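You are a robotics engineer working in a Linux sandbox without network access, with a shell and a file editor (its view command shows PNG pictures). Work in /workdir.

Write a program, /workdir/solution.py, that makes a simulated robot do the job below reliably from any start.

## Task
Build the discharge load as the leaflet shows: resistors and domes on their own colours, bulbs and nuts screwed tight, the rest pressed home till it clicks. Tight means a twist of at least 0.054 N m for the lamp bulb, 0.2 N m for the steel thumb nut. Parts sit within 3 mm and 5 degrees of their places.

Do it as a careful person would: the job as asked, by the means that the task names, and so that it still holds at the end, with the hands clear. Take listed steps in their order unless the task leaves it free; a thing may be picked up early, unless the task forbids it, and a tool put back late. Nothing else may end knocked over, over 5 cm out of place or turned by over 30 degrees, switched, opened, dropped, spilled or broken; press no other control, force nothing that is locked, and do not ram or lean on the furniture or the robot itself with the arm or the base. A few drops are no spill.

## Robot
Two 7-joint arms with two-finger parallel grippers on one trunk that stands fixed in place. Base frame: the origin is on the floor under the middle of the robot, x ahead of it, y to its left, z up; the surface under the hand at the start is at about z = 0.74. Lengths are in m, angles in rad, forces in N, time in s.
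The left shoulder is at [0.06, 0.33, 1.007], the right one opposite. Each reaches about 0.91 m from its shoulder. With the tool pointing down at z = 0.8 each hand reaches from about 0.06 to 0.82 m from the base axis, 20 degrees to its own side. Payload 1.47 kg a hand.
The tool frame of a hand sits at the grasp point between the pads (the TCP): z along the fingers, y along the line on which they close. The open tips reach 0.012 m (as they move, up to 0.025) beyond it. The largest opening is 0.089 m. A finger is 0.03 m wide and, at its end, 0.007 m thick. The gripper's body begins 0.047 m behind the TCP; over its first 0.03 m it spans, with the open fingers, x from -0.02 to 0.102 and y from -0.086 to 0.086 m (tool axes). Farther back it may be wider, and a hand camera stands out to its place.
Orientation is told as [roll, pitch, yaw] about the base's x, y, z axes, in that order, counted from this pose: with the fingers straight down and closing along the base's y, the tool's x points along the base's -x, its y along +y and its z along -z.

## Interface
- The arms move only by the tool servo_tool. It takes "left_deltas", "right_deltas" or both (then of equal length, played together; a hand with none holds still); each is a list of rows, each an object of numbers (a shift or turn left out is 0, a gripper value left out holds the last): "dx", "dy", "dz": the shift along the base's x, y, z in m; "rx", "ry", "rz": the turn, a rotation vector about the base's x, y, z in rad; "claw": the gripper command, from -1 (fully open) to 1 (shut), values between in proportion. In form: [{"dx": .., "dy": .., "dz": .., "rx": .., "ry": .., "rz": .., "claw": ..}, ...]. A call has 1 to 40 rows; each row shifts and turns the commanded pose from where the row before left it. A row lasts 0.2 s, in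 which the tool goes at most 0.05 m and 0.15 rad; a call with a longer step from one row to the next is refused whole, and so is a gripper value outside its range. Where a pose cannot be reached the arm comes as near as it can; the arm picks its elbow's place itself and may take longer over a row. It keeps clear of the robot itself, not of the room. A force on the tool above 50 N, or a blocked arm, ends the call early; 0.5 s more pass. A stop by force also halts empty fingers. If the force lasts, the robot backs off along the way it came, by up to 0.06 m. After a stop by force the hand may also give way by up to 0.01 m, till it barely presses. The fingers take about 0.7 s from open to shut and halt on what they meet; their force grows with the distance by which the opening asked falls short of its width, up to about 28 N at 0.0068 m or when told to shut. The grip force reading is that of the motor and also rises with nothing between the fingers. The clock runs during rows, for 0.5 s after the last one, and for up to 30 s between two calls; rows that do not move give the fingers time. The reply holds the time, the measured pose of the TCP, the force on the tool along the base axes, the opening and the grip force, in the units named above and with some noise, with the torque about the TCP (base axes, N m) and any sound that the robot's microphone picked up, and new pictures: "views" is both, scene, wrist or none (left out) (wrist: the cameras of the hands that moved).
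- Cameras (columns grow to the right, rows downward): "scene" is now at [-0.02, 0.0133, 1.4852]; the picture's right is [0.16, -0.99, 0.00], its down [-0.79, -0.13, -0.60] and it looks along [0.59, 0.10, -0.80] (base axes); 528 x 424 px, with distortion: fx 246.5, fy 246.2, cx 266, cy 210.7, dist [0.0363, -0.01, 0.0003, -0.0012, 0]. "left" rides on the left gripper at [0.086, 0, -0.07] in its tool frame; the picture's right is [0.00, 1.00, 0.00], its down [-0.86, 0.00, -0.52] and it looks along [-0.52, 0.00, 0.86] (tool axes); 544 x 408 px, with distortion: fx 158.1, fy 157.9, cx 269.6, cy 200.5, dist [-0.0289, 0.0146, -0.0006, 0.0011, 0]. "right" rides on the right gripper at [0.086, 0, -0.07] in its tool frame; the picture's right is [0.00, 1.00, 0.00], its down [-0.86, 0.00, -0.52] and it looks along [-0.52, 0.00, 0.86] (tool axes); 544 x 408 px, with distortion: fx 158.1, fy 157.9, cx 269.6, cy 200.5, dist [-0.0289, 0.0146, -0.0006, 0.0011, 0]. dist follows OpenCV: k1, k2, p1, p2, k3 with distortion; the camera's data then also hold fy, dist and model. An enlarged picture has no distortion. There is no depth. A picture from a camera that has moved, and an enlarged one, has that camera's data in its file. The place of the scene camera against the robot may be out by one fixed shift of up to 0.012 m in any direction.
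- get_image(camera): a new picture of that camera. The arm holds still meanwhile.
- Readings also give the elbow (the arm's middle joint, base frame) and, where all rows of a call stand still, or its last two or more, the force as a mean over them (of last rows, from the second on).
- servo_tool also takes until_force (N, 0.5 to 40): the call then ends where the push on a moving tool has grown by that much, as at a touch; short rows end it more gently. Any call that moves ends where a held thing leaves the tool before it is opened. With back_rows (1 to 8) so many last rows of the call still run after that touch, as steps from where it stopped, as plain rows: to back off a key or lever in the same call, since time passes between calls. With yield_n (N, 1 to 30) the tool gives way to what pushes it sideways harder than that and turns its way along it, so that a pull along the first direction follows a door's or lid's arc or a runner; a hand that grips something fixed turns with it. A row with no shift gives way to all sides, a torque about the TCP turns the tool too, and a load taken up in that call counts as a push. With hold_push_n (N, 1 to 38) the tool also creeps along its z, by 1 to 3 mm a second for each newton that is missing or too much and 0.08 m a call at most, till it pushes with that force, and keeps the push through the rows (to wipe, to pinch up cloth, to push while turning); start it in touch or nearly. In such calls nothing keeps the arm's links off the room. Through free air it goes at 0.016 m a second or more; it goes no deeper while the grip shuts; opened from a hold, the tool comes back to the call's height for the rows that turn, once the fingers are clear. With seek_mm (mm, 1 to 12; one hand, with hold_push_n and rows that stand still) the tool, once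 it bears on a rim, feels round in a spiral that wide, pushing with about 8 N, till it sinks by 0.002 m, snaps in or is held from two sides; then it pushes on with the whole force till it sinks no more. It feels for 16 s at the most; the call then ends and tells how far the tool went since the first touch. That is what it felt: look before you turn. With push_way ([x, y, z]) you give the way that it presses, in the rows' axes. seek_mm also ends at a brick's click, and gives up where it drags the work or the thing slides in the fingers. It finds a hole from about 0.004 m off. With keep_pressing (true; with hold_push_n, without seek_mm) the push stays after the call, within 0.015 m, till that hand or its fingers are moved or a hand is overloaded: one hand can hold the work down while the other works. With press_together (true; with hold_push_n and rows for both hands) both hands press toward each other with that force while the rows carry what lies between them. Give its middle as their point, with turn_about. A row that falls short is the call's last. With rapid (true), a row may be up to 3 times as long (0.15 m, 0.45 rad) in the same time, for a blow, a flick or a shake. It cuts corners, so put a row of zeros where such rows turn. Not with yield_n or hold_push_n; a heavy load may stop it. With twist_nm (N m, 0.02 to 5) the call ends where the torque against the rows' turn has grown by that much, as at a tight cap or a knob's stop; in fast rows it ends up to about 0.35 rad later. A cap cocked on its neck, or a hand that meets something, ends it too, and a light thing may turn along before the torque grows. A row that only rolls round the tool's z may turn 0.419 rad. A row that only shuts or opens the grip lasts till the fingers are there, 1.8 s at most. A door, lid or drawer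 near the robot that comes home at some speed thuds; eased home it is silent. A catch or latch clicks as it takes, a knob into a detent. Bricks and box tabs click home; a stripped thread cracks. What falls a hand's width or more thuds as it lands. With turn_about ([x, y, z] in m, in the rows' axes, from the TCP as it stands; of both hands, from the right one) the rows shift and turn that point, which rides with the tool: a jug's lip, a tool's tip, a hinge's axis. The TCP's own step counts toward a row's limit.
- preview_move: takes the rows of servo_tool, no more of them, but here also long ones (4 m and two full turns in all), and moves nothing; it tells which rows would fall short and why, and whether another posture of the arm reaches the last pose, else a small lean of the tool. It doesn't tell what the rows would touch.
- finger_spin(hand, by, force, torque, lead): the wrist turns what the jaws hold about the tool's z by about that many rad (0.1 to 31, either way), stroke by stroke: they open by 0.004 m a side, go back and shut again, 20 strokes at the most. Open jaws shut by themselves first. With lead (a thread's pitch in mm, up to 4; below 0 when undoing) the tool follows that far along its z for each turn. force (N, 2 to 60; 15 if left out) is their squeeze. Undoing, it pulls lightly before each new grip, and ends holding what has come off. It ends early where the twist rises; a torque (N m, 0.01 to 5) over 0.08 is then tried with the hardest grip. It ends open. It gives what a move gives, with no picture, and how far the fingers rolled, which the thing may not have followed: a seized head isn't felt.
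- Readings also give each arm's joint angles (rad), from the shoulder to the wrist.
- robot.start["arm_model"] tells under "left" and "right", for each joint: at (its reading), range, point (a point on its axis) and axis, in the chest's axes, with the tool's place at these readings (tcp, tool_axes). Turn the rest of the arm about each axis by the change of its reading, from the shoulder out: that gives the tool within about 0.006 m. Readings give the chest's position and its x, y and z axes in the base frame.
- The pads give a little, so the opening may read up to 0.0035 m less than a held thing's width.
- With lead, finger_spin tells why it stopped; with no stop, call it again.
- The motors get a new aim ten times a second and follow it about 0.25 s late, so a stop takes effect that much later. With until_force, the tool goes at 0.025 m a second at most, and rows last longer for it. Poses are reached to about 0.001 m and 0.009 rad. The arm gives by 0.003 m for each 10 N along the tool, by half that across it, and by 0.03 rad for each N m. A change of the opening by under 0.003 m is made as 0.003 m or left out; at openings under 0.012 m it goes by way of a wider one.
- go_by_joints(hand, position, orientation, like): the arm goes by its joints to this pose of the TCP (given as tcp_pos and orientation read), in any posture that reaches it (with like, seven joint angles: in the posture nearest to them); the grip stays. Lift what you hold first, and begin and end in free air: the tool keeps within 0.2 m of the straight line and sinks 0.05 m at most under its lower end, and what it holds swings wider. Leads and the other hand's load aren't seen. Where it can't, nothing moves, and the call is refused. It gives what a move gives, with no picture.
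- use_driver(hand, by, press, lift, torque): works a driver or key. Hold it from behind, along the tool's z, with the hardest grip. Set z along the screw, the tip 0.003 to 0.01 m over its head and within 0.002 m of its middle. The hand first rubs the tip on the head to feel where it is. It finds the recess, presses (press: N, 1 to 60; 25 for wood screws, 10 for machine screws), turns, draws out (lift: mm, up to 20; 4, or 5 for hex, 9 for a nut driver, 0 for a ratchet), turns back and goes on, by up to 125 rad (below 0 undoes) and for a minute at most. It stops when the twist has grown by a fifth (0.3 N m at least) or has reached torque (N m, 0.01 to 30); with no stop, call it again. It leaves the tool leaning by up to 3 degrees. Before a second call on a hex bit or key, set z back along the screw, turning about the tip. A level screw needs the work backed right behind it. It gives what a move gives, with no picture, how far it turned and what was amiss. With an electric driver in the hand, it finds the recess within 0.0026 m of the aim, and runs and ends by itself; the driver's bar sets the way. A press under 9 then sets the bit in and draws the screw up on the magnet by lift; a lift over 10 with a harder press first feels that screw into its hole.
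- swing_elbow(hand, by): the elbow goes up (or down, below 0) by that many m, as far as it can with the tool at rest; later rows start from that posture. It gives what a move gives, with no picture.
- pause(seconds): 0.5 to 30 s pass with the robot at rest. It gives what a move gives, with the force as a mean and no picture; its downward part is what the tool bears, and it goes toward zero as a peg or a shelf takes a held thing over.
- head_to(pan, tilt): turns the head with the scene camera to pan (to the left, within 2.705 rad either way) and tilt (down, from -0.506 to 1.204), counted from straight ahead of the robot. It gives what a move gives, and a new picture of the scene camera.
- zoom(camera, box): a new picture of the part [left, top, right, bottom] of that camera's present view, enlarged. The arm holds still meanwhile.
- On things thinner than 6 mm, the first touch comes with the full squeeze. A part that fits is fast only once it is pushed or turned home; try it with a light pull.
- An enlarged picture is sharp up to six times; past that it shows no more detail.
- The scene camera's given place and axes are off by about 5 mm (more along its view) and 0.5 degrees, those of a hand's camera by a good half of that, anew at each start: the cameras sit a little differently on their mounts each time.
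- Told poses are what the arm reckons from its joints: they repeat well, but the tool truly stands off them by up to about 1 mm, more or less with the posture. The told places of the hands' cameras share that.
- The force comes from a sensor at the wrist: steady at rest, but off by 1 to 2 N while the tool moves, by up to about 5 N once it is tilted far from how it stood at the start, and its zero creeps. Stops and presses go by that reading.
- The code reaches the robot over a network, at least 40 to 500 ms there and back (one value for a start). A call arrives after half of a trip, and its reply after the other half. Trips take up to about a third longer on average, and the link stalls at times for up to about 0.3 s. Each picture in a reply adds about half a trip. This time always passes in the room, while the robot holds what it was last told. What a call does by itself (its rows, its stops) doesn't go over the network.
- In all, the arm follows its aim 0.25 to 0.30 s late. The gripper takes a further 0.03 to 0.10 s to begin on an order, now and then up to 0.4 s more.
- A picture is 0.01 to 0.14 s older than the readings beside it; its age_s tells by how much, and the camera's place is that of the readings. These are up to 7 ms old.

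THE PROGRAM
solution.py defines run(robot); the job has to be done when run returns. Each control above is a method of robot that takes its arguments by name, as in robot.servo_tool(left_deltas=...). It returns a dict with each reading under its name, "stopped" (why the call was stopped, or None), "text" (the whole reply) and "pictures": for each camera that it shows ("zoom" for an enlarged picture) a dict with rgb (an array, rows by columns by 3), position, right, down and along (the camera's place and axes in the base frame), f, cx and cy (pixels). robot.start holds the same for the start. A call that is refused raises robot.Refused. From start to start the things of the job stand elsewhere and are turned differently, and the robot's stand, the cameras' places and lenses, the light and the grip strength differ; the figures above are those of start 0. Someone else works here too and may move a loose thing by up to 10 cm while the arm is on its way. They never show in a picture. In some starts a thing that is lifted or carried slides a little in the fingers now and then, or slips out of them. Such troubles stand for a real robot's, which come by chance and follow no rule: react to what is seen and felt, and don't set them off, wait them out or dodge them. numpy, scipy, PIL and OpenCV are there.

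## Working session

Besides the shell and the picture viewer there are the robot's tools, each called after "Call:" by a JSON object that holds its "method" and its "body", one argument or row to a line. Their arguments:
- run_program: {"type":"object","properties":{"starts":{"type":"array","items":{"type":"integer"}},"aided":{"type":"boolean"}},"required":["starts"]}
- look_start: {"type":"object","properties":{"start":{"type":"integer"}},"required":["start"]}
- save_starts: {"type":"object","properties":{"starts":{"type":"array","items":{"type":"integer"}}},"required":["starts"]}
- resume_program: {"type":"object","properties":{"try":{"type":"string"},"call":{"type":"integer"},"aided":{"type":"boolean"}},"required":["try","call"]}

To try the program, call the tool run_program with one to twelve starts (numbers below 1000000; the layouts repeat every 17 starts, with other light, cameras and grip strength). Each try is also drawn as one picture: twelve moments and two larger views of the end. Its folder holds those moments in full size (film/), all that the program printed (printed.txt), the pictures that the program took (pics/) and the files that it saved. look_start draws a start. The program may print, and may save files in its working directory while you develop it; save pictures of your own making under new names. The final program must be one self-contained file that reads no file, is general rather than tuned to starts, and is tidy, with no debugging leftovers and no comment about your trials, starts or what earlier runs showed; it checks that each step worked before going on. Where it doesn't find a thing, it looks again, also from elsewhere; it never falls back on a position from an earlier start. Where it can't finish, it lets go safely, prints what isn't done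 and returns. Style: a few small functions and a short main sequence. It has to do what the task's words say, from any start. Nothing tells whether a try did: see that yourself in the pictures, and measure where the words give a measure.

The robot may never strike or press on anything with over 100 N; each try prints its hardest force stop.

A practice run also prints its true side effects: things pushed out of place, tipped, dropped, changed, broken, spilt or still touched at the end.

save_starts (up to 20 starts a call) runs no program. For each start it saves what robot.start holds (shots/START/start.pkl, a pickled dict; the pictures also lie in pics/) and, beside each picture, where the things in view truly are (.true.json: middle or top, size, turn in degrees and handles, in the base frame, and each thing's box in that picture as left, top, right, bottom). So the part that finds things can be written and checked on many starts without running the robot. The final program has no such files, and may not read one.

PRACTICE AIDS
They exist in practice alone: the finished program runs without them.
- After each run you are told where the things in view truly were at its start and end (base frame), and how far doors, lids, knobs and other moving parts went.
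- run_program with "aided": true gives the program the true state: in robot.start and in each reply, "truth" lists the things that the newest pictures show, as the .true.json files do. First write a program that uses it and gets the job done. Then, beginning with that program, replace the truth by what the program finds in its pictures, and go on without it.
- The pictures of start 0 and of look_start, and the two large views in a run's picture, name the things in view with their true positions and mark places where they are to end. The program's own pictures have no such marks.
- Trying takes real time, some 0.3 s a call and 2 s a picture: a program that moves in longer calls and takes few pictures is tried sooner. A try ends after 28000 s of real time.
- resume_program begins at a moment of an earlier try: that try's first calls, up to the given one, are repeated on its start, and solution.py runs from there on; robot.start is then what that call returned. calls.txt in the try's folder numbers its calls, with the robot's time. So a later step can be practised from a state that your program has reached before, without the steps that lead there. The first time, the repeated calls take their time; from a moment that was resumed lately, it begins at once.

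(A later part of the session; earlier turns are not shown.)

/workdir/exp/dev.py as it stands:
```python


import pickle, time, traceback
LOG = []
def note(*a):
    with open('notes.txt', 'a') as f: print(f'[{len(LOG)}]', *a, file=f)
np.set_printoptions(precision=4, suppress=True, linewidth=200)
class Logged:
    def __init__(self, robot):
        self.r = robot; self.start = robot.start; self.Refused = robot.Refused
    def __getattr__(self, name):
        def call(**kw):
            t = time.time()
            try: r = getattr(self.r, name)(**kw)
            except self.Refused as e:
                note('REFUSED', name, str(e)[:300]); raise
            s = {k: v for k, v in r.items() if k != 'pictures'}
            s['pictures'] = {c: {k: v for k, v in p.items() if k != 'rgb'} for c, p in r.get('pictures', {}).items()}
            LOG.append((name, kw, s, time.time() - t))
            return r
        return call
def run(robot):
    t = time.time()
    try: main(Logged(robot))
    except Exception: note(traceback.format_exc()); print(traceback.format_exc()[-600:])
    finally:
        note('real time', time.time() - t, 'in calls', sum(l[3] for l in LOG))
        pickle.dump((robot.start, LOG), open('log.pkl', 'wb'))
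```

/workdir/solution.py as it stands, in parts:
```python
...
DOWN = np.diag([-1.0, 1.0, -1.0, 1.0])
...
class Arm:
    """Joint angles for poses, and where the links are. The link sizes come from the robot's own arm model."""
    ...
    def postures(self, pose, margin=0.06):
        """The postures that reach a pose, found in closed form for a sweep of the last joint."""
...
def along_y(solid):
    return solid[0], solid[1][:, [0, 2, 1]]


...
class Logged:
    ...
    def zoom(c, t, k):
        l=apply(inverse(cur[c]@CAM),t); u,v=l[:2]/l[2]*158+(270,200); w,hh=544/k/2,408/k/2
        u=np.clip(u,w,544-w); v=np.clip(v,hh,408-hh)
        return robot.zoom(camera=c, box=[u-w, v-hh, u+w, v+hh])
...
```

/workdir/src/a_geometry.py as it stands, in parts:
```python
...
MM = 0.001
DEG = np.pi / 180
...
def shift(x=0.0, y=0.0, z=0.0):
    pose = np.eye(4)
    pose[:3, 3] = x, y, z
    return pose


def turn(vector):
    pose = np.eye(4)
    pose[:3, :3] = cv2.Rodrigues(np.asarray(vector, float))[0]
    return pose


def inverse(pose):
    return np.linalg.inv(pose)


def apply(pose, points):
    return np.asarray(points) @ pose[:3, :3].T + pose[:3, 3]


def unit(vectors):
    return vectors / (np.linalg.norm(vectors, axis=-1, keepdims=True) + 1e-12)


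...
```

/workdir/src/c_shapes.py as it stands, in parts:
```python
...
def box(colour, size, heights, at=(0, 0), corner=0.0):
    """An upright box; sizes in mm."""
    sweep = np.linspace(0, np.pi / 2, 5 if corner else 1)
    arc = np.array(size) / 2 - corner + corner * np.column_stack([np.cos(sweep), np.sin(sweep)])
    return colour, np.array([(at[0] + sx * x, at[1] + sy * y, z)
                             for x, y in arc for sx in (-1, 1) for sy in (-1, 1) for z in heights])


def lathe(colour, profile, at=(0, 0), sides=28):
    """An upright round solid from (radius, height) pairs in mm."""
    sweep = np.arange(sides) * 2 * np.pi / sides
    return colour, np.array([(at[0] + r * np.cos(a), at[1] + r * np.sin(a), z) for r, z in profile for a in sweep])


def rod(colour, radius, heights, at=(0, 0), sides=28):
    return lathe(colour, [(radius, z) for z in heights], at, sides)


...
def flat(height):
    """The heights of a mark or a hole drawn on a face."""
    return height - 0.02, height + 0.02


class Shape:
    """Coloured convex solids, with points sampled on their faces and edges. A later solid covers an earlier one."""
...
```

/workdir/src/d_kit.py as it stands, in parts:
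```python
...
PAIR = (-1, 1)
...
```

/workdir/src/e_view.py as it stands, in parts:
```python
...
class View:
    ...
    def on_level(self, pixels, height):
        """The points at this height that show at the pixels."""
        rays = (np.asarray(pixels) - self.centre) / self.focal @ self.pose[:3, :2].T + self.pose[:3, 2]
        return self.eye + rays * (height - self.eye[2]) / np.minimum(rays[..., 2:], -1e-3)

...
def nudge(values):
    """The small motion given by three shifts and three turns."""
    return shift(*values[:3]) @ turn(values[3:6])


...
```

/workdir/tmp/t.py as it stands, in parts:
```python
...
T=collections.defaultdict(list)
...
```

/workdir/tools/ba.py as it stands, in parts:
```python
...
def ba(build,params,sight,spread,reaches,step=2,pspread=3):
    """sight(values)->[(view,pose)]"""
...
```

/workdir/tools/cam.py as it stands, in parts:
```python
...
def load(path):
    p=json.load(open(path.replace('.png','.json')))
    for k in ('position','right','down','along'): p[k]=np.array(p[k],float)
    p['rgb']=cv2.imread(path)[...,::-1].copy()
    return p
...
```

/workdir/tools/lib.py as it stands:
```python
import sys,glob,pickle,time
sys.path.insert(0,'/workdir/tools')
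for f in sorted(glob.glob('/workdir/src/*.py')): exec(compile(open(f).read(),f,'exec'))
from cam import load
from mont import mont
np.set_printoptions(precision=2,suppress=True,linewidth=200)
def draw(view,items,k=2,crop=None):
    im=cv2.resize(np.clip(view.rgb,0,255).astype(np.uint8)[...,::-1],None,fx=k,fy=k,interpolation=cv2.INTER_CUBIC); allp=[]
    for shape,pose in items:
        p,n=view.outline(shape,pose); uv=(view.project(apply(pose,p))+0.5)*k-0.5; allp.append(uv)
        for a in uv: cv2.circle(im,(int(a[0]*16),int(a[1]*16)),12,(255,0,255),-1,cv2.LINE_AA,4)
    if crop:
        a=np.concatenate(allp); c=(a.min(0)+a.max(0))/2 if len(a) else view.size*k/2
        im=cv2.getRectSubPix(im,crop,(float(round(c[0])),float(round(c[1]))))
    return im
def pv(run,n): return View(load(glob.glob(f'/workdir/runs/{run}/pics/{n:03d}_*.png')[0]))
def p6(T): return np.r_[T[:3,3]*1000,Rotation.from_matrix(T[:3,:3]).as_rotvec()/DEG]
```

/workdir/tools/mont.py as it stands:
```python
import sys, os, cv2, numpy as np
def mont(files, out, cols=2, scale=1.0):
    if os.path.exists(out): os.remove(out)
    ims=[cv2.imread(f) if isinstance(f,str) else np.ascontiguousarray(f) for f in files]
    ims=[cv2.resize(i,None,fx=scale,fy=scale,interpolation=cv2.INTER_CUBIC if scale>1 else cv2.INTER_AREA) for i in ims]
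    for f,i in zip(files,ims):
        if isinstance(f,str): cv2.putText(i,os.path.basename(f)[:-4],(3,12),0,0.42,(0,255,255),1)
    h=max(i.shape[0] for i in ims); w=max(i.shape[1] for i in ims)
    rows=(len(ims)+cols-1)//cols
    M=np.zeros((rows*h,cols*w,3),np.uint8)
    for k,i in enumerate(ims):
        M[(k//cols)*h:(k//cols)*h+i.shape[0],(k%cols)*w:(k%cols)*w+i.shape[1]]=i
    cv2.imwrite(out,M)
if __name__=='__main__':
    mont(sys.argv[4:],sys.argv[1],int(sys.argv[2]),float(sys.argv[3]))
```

View /workdir/tmp/a.png

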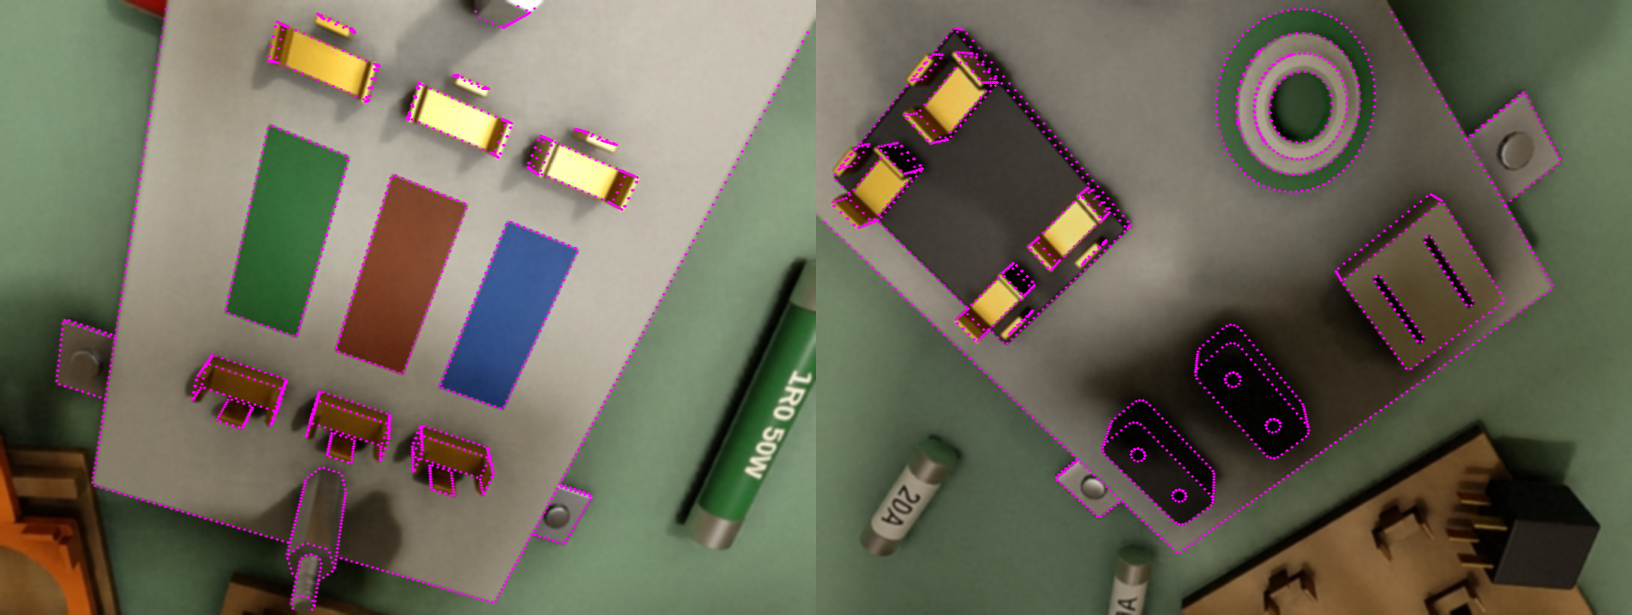

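```bash
cd /workdir; cat > tmp/m.py <<'E'
import sys; sys.path.insert(0,'tools')
from ba import *
_,bx=pickle.load(open('tmp/board.pkl','rb'))
def V(run,n,c):
    v=pv(run,n); v.pose=v.told@nudge(bx[6+6*c:12+6*c]); return v
R='006_start17'
def at(v,k,pts,z): return v.on_level((np.array(pts)-((k%4)*435,(k//4)*340))/0.8,0.74+z*MM)
v=V(R,65,0); c=at(v,2,[(919,37),(1166,38),(1146,257),(961,257)],8); print(c*1000)
def frame(c): # RL RR FR FL
    y=unit(c[0]-c[1]+c[3]-c[2]); return shift(*c.mean(0)[:2],0.74)@turn(Z*np.arctan2(-y[0],y[1]))
LR=frame(c[[2,3,0,1]] if c[0,0]<c[2,0] else c); print(p6(LR),apply(inverse(LR),c)[0]*1000, apply(inverse(LR),at(v,2,[(1135,82),(1132,170),(1128,235)],12))*1000)
v=V(R,113,1); c=at(v,5,[(474,373),(824,397),(769,591),(512,578)],8); RR=frame(c); print(p6(RR),apply(inverse(RR),c)[0]*1000)
print(apply(inverse(RR),at(v,5,[(511,457),(575,458),(523,529),(580,534)],12))*1000)
print(apply(inverse(RR),at(v,5,[(648,453),(643,550),(763,438),(746,521),(733,578)],22))*1000)
def clp(at,span,gap,h,sy,sh):
    so=[]
    for s in PAIR:
        y=at[1]+s*span/2
        so+=[box('wood',(1.5,8),h[::2],(at[0]+t*(gap+1.5)/2,y)) for t in PAIR]+[box('wood',(gap,8),h[:2],(at[0],y)),box('wood',(8,1.5),(h[0],sh),(at[0],at[1]+s*(sy+.75)))]
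    return so
def lrack(p): return [box('wood',(p.D,p.W),(0,p.H)),*[s for k in (-1,0,1) for s in clp((p.x+k*p.p,p.y),p.span,p.gap,(p.H,p.h1,p.h2),p.sy,p.sh)]]
def rrack(p): return [box('wood',(p.D,p.W),(0,p.H)),*[s for k in PAIR for s in clp((p.x+k*p.p,p.y),p.span,p.gap,(p.H,p.h1,p.h2),p.sy,p.sh)],
   *[s for k in PAIR for s in (rod('wood',p.r,(p.H,p.rh),(k*p.rx,p.ry)),rod(None,p.ri,flat(p.rh),(k*p.rx,p.ry)))],
   box('wood',(32,34),(p.H,p.kh),(p.kx,p.ky)),*[box(None,(2.4,24),flat(p.kh),(p.kx+s*8,p.ky)) for s in PAIR],
   *[box('wood',(16,38),(p.H,p.ph),(x,p.py),3) for x in (p.p1,p.p2)],*[rod(None,2.5,flat(p.ph),(x,p.py+s*9.5),12) for x in (p.p1,p.p2) for s in PAIR]]
ims=[]
def do(build,p,T,vs,reach=(5,4,3,3,2,2,1.5,1,1,.7,.7),sp=(.003,.003,1e-5,1e-5,1e-5,.05),k=1,step=1.5,show=(0,)):
    f=lambda x:[(v,shift(*T[:3,3])@nudge(x)@shift(*-T[:3,3])@T) for v in vs]
    p,x=ba(build,p,f,sp,reach,step); S=Shape(build(p),step); print('  pose',p6(f(x)[0][1]))
    for i in show: ims.append(draw(vs[i],[(S,f(x)[0][1])],k,(500,380)))
do(lrack,dict(D=130,W=120,H=8,x=0,p=42,y=0,span=88,gap=21,h1=12,h2=23,sy=51,sh=21),LR,[V(R,n,0) for n in (61,65,68)])
do(rrack,dict(D=130,W=205,H=8,x=0,p=22,y=66,span=39,gap=16,h1=12,h2=21,sy=27,sh=19,r=12,ri=7,rh=22,rx=27,ry=0,kh=21,kx=42,ky=-70,ph=24,p1=-4,p2=-40,py=-70),RR,[V(R,n,1) for n in (113,110,117)],(8,6,5,4,3,3,2,2,1.5,1,1,.7,.7))
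R0='005_start0'
def lie(x,y,z,yaw): return shift(x,y,z)@turn(Z*yaw*DEG)@turn(-Y*np.pi/2)
do(lambda p:[rod('steel',p.r0,(p.z0,p.z1)),lathe('white',[(p.r1,p.z1),(p.r2,p.z2),(p.r3,p.z3),(p.r4,p.z4),(p.r5,26)])],dict(r0=5.9,z0=-25,z1=-10.5,r1=6.3,r2=10.8,z2=-1,r3=10.9,z3=19,r4=8,z4=24,r5=3),lie(0.406,-0.041,0.751,-87),[V(R0,n,3) for n in (35,37)],k=1.8,step=1)
do(lambda p:[box('yellow',(p.a,p.b),(p.z1,20)),*[rod('steel',p.r,(p.z0,p.z1),(0,s*9.5),12) for s in PAIR]],dict(a=13,b=32,z1=-4,z0=-20,r=2),lie(0.424,-0.138,0.7465,165),[V(R0,40,3),V(R,110,1),V(R,113,1)],k=1.5,step=1)
do(lambda p:[box('sky',(p.a,p.b),(0,p.h))],dict(a=56,b=66,h=35),shift(0.738,-0.302,.74)@turn(Z*1.05),[V(R0,n,3) for n in (62,59)],(12,10,8,6,5,4,3,3,2,2,1,1),(.01,.01,1e-5,1e-5,1e-5,.1))
do(lambda p:[rod('white',p.r,(p.z1,p.z2)),rod('white',p.r0,(0,p.z1)),rod(None,p.ri,flat(p.z2)),rod('white',p.rc,flat(p.z2))],dict(r=29.5,r0=27,z1=6,z2=16,ri=25.5,rc=5.5),shift(0.678,0.549,.74),[V(R0,n,2) for n in (83,80)],k=1.5)
do(lambda p:[box('orange',(p.a,p.L),(16,p.h)),box('orange',(p.b,p.c),(16,p.h)),rod(None,p.r,flat(p.h)),*[rod(None,p.hr,flat(p.h),(0,s*p.hy),12) for s in PAIR],
  *[box('orange',size,(p.h,p.h2),(s*x,t*y)) for s in PAIR for t in PAIR for size,x,y in (((p.t,p.l),p.o,p.m),((p.l,p.t),p.m,p.o))],
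  box('wood',(p.sa,p.sb),(0,p.sh)),*[box('wood',(p.ra,p.rb),(p.sh,16),(0,s*p.ry)) for s in PAIR]],dict(a=30,L=168,h=20,b=66,c=66,r=25,hr=3.5,hy=72,h2=27,t=3,l=12,o=32,m=24,sa=74,sb=112,sh=6,ra=70,rb=8,ry=44),shift(0.705,0.384,.74)@turn(Z*17*DEG),[V(R0,n,2) for n in (73,70)],k=1.1,show=(0,1))
do(lambda p:[rod('steel',p.r,(0,p.h)),rod(None,p.ri,flat(p.h))],dict(r=12.3,h=13,ri=3),shift(0.623,-0.36,.74),[V(R0,49,3)],k=2.4)
do(lambda p:[lathe('red',[(p.r,-29),(p.r2,p.z2),(p.r3,p.z3)]),rod(None,p.ri,flat(-29))],dict(r=18.5,r2=18.2,z2=24,r3=14,z3=29,ri=15.5),lie(0.452,-0.313,0.7585,92),[V(R,113,1),V(R,134,1),V(R,117,1)],k=3,show=(0,1))
v=V(R,113,1); print('relay',at(v,5,[(484,384),(525,339),(566,383),(527,424)],30))
do(lambda p:[box('black',(p.a,p.b),(p.z1,20.5)),*[box('brass',(.8,p.w),(p.z0,p.z1),(s*8,t*p.y)) for s in PAIR for t in PAIR]],dict(a=28,b=28,z1=-8.5,z0=-20.5,w=6.3,y=7),lie(0.628,-0.112,0.762,142)@turn(Z*np.pi/2),[V(R,n,1) for n in (110,113,117,88)]+[V(R0,n,3) for n in (19,22)],(8,6,5,4,3,3,2,2,1.5,1,1,.7,.7),(.005,.005,.003,.05,.05,.1),k=3,show=(0,3),step=1)
mont(ims,'tmp/a.png',4,0.85)
v=pv(R,13); print('leaflet',at(v,0,[(119,289),(351,284)],0)); 
for u in ((97,107),(353,103)): print([at(v,0,u,z)*1000 for z in (260,280,300)])
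E
time python tmp/m.py
```

```text
[[623.7  480.54 748.  ]
 [623.56 357.77 748.  ]
 [500.61 357.47 748.  ]
 [500.56 480.98 748.  ]]
[562.11 419.19 740.     0.     0.    -0.02] [61.57 61.37  8.  ] [[ 42.28 -46.82  12.  ]
 [ -2.72 -48.17  12.  ]
 [-43.65 -48.27  12.  ]]
[ 563.73 -185.6   740.      0.      0.     -3.24] [ 67.38 103.73   8.  ]
[[ 23.73  88.55  12.  ]
 [ 25.48  47.16  12.  ]
 [-24.26  88.44  12.  ]
 [-25.67  47.23  12.  ]]
[[ 32.17  -0.06  22.  ]
 [-31.44   0.44  22.  ]
 [ 44.23 -68.53  22.  ]
 [ -6.26 -69.05  22.  ]
 [-50.1  -68.51  22.  ]]
D=124.23 W=124.33 H=7.10 x=0.05 p=41.72 y=-0.02 span=92.45 gap=19.35 h1=11.38 h2=21.44 sy=51.67 sh=23.33
shares [0.54 0.49 0.54]
  pose [561.91 419.4  740.     0.     0.     0.06]
D=136.46 W=210.81 H=6.89 x=-0.09 p=24.86 y=68.48 span=42.16 gap=15.38 h1=11.21 h2=19.46 sy=28.05 sh=17.72 r=10.39 ri=10.38 rh=20.46 rx=29.50 ry=0.88 kh=20.01 kx=44.27 ky=-68.30 ph=23.98 p1=-6.04 p2=-45.22 py=-68.39
shares [0.58 0.57 0.59]
  pose [ 563.34 -185.41  740.      0.      0.     -3.54]
r0=6.43 z0=-22.67 z1=-7.68 r1=6.54 r2=11.05 z2=0.65 r3=11.00 z3=18.54 r4=8.58 z4=23.53 r5=3.17
shares [0.78 0.73]
  pose [406.38 -41.57 751.   -66.94 -70.75 -66.94]
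a=11.14 b=31.56 z1=-3.32 z0=-19.46 r=1.42
shares [0.55 0.7  0.77]
  pose [ 423.28 -138.28  746.5   119.33  -15.6   119.33]
a=57.16 b=65.96 h=32.23
shares [0.73 0.85]
  pose [ 745.32 -302.74  740.      0.      0.     61.01]
r=29.58 r0=27.08 z1=5.73 z2=16.01 ri=25.05 rc=6.11
shares [0.77 0.91]
  pose [677.69 549.17 740.    -0.     0.     0.28]
a=30.10 L=168.37 h=20.56 b=68.16 c=67.95 r=25.92 hr=3.69 hy=72.34 h2=26.49 t=3.71 l=10.92 o=32.46 m=24.61 sa=71.79 sb=110.38 sh=5.00 ra=71.68 rb=7.28 ry=46.08
shares [0.7  0.67]
  pose [704.55 384.05 740.    -0.    -0.    17.17]
r=12.33 h=13.00 ri=3.21
shares [0.91]
  pose [ 622.24 -359.77  740.     -0.     -0.     -0.01]
r=18.21 r2=17.68 z2=27.22 r3=14.48 z3=29.59 ri=16.18
shares [0.61 0.79 0.59]
  pose [ 451.89 -313.9   758.5    70.95  -68.19   70.95]
relay [[ 0.63 -0.1   0.77]
 [ 0.65 -0.13  0.77]
 [ 0.63 -0.14  0.77]
 [ 0.61 -0.12  0.77]]
a=27.22 b=27.69 z1=-8.47 z0=-20.42 w=4.37 y=7.96
shares [0.43 0.41 0.46 0.57 0.49 0.43]
  pose [ 626.93 -116.96  762.78  -40.32  102.4  -101.32]
leaflet [[ 0.79  0.32  0.74]
 [ 0.8  -0.11  0.74]]
[array([ 950.15,  327.81, 1000.  ]), array([ 910.5 ,  314.38, 1020.  ]), array([ 870.85,  300.94, 1040.  ])]
[array([ 964.12,  -99.19, 1000.  ]), array([ 923.89,  -95.12, 1020.  ]), array([ 883.67,  -91.05, 1040.  ])]
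real	0m7.863s
user	0m12.647s
sys	0m0.206s
```

View /workdir/tmp/a.png

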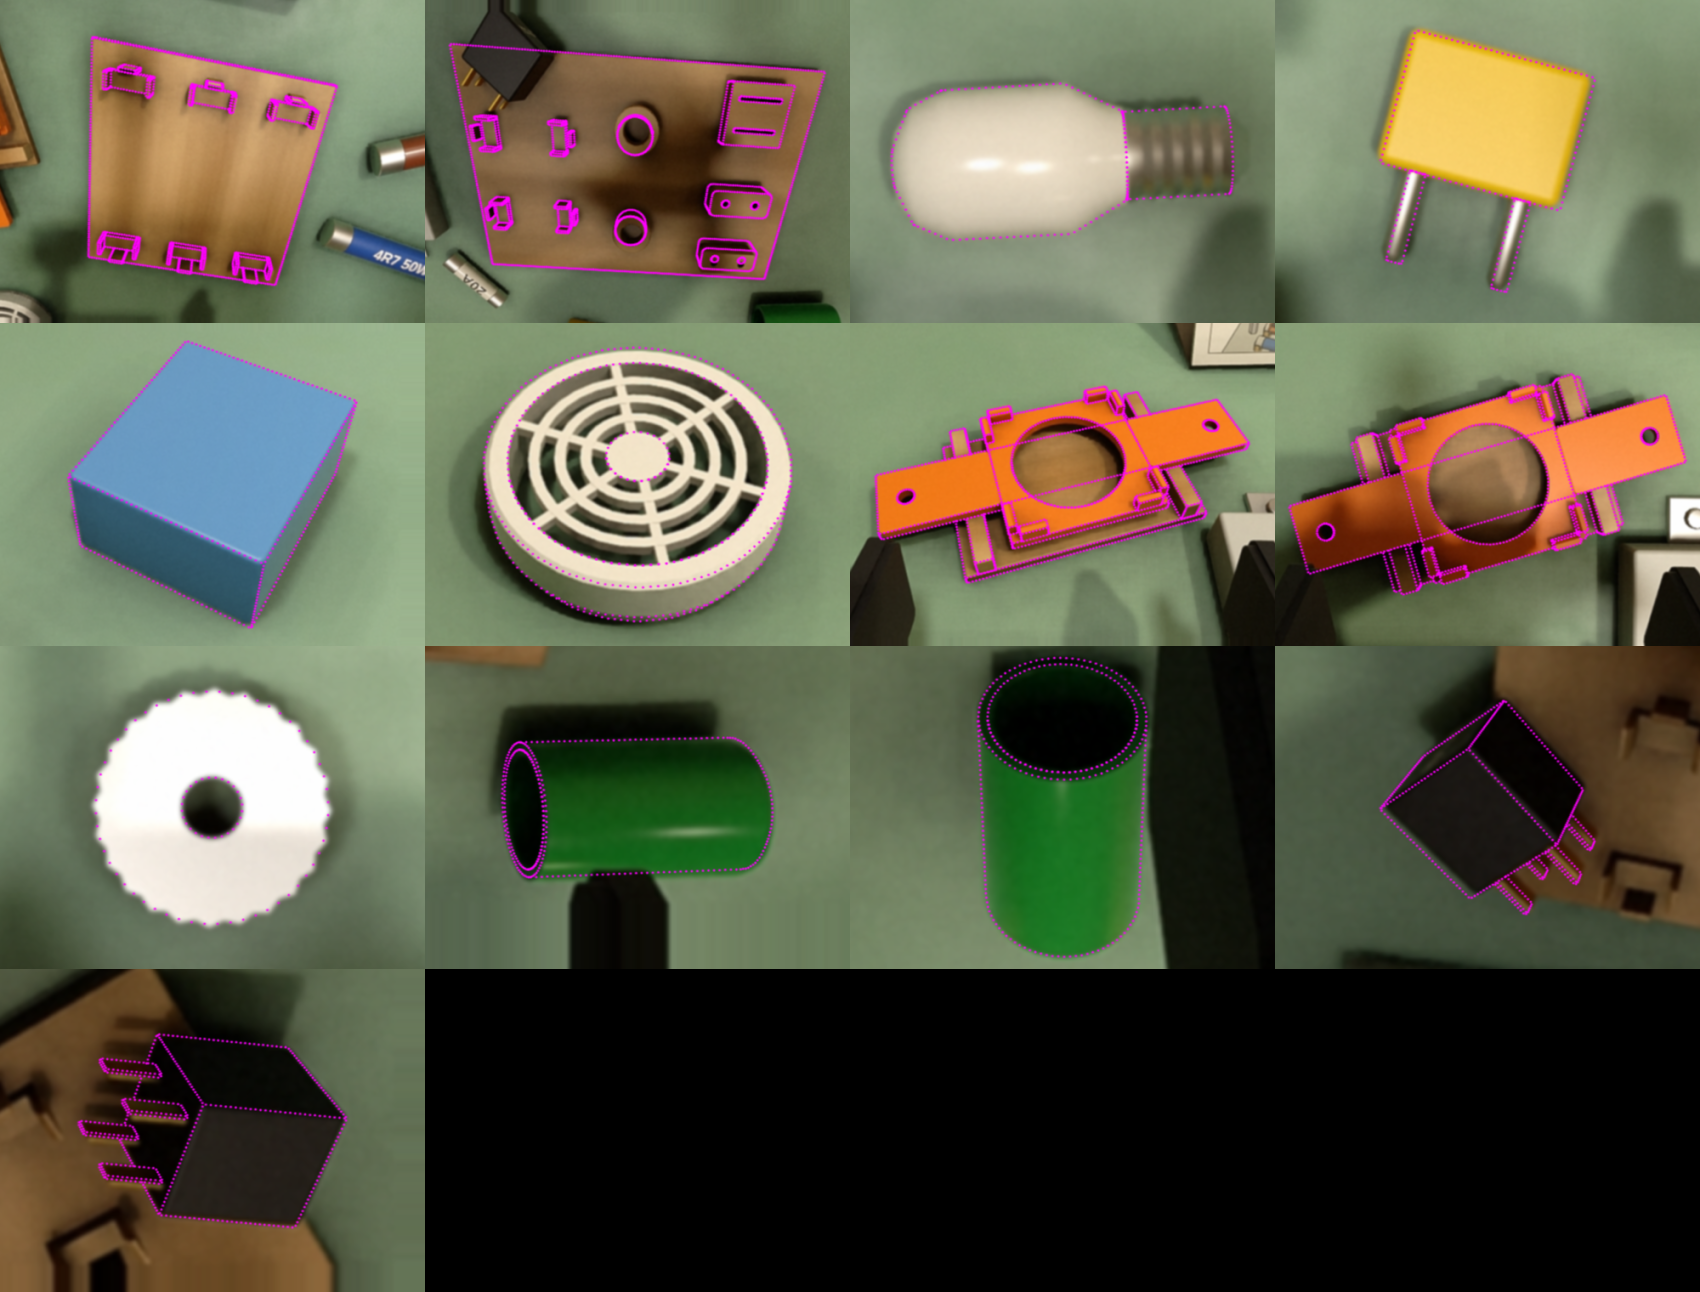

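```bash
cd /workdir; cat > src/d_kit.py <<'E'


# ---------------------------------------------------------------- the kit, in mm; each part stands as it is fitted

PAIR = (-1, 1)
CORNERS = list(itertools.product(PAIR, PAIR))


def cartridge(colour, radius, length, cap):
    body = rod(colour, radius - 0.2, (cap - length / 2, length / 2 - cap))
    caps = [rod("steel", radius, (s * (length / 2 - cap), s * length / 2)) for s in PAIR]
    return Shape([along_y(solid) for solid in (body, *caps)])


def dome(colour):
    return Shape([lathe(colour, [(18.4, -29), (17.9, 26.6), (14.5, 29)]), rod("shade", 16.2, flat(-29))])


def clips(colour, at, span, gap, stop, heights):
    """The two clips and end stops that hold a cartridge."""
    foot, floor, top, stop_top = heights
    x, y = at
    return [*[box(colour, (1.4, 8), (foot, top), (x + s * (gap / 2 + 0.7), y + t * span / 2)) for s, t in CORNERS],
            *[box(colour, (gap, 8), (foot, floor), (x, y + s * span / 2)) for s in PAIR],
            *[box(colour, (8, 1.4), (foot, stop_top), (x, y + s * stop)) for s in PAIR]]


def relay_socket(colour, heights, x, y):
    return [box(colour, (32, 34), heights, (x, y)), *[box(None, (2, 24), flat(heights[1]), (x + s * 8, y)) for s in PAIR]]


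def plug_socket(colour, heights, x, y):
    return [box(colour, (16, 38), heights, (x, y), 3),
            *[rod(None, 2.25, flat(heights[1]), (x, y + s * 9.5), 12) for s in PAIR]]


def lamp_socket(colour, at):
    return [rod(colour, 20, (22, 28), at), rod("white", 15, (28, 36.4), at), rod("white", 10.9, (36.4, 43.2), at),
            rod(None, 7.3, flat(43.2), at)]


BOARD = Shape([
    box("grey", (149, 369), (0, 22)),
    *[box("steel", (22, 23), (0, 3), (s * 85.5, t * 150)) for s, t in CORNERS],
    *[rod("steel", 4.5, (3, 5.5), (s * 86, t * 150), 12) for s, t in CORNERS],
    *[box(colour, (19, 12), (6, 16), (84, y)) for colour, y in (("red", 40), ("black", 10))],
    *[box(colour, (22, 52), flat(22), (x, 85.1)) for colour, x in (("green", 34), ("brown", 0), ("blue", -34))],
    *[solid for x in (34, 0, -34) for solid in clips("brass", (x, 85.1), 88, 21, 52.2, (22, 29.8, 41, 38.7))],
    *[rod("steel", 7, (22, 67), (0, y), 6) for y in (13, 157.2)],
    *[rod("steel", 3, (67, 86), (0, y), 12) for y in (13, 157.2)],
    *lamp_socket("red", (44, -42)), *lamp_socket("green", (44, -98)), *relay_socket("white", (22, 35), 44, -156),
    *plug_socket("black", (22, 39.2), -12, -150), *plug_socket("black", (22, 39.2), -50, -150),
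    box("black", (51, 60), (22, 29), (-34, -62)),
    *[solid for x in (-19, -49) for solid in clips("brass", (x, -62), 39, 17, 27.6, (29, 33, 42, 36.5))],
], step=2.5)
SMALL_RACK = Shape([
    box("wood", (124, 124), (0, 7.6)),
    *[solid for x in (-42, 0, 42) for solid in clips("wood", (x, 0), 92, 19.5, 52.2, (7.6, 12, 22, 22))],
], step=2.5)
LARGE_RACK = Shape([
    box("wood", (136, 210), (0, 7.6)),
    *[solid for x in (-25, 25) for solid in clips("wood", (x, 68.5), 42, 15.6, 28.3, (7.6, 12, 20, 19))],
    *[solid for x in (-31, 31) for solid in (rod("wood", 12, (7.6, 20.5), (x, 0)), rod(None, 7.3, flat(20.5), (x, 0)))],
    *relay_socket("wood", (7.6, 20.5), 44, -68.3),
    *plug_socket("wood", (7.6, 24.5), -6, -68.3), *plug_socket("wood", (7.6, 24.5), -48, -68.3),
], step=2.5)
STAND = Shape([box("wood", (72, 110), (0, 5)), *[box("wood", (72, 7.5), (5, 16), (0, s * 46)) for s in PAIR],
               *[box("wood", (18, 7.5), (16, 22), (s * 27, t * 46)) for s, t in CORNERS]], step=2.5)
LEAFLET = Shape([("white", np.array([(x, s * 215, z) for x, z in ((0, 0), (152, 264), (165, 0)) for s in PAIR]))], step=6)
BULB = Shape([lathe("steel", [(3, -25), (6.4, -22.7), (6.4, -7.7)]),
              lathe("white", [(6.5, -7.7), (11, 0.6), (11, 18.5), (8.6, 23.5), (3.2, 26)])], step=1.2)
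PLUG = Shape([box("yellow", (12.4, 31.6), (-3.8, 19.8)),
              *[rod("steel", 1.9, (-19.8, -3.8), (0, s * 9.5), 12) for s in PAIR]], step=1.2)
RELAY = Shape([box("black", (27.7, 27.7), (-8.5, 20.4)),
               *[box("brass", (0.8, 4.6), (-20.4, -8.5), (s * 8, t * 8)) for s, t in CORNERS]], step=1.2)
NUT = Shape([rod("steel", 12.3, (-6.5, 6.5)), rod("shade", 3.2, flat(6.5), sides=12)], step=1.2)
COVER = Shape([box("sky", (57.2, 66), (-16.2, 16.2))], step=2)
FAN = Shape([box("black", (60, 60), (-12.5, 12.5), corner=3), rod(None, 9.5, flat(12.5))], step=2)
GUARD = Shape([rod("white", 29.5, (-2, 8)), rod(None, 27, (-8, -2)), rod(None, 25, flat(8)), rod("white", 6, flat(8))])
BRIDGE = Shape([
    box("orange", (68, 68), (-5.5, -1.2)), *[box("orange", (30, 50), (-5.5, -1.2), (0, s * 59)) for s in PAIR],
    rod(None, 26, flat(-1.2)), *[rod(None, 3.7, flat(-1.2), (0, s * 72), 12) for s in PAIR],
    *[box("orange", size, (-1.2, 5.3), (s * x, t * y)) for s, t in CORNERS
      for size, x, y in (((3.4, 11), 32.3, 24.6), ((11, 3.4), 24.6, 32.3))],
], step=2)
E
cat > exp/e3.py <<'E'

def main(robot):
    s = robot.start
    arms = {h: Arm(s['arm_model'][h], np.array(s['chest position'])) for h in ('left','right')}
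    OUT = turn(Z*np.pi)@DOWN
    for h,pose in (('left', shift(0.3,0.33,1.25)@OUT),('right', shift(0.3,-0.4,1.25)@OUT)):
        Q = arms[h].postures(pose); q = Q[np.argmin((Q[:,[0,2,4]]**2*[0.3,1,0.3]).sum(1))]
        r = robot.go_by_joints(hand=h, position=list(pose[:3,3]), orientation=list(Rotation.from_matrix((pose@DOWN)[:3,:3]).as_euler('xyz')), like=list(q))
        if r['stopped']: print(r['stopped'])
    p=robot.head_to(pan=0,tilt=0.9)['pictures']['scene']
    w,h=0.53*p['f'],0.53*p['f']*424/528
    for j,cols in ((-0.13,(-1,0,1)),(0.22,(-1.4,-0.47,0.47,1.4))):
        for i in cols:
            u,v=p['cx']+i*0.5*p['f'],p['cy']+j*p['f']
            robot.zoom(camera='scene',box=[u-w/2,v-h/2,u+w/2,v+h/2])
E
cat src/*.py exp/dev.py exp/e3.py > solution.py; time python -c "import solution"
```

```text
real	0m0.807s
user	0m1.261s
sys	0m0.083s
```

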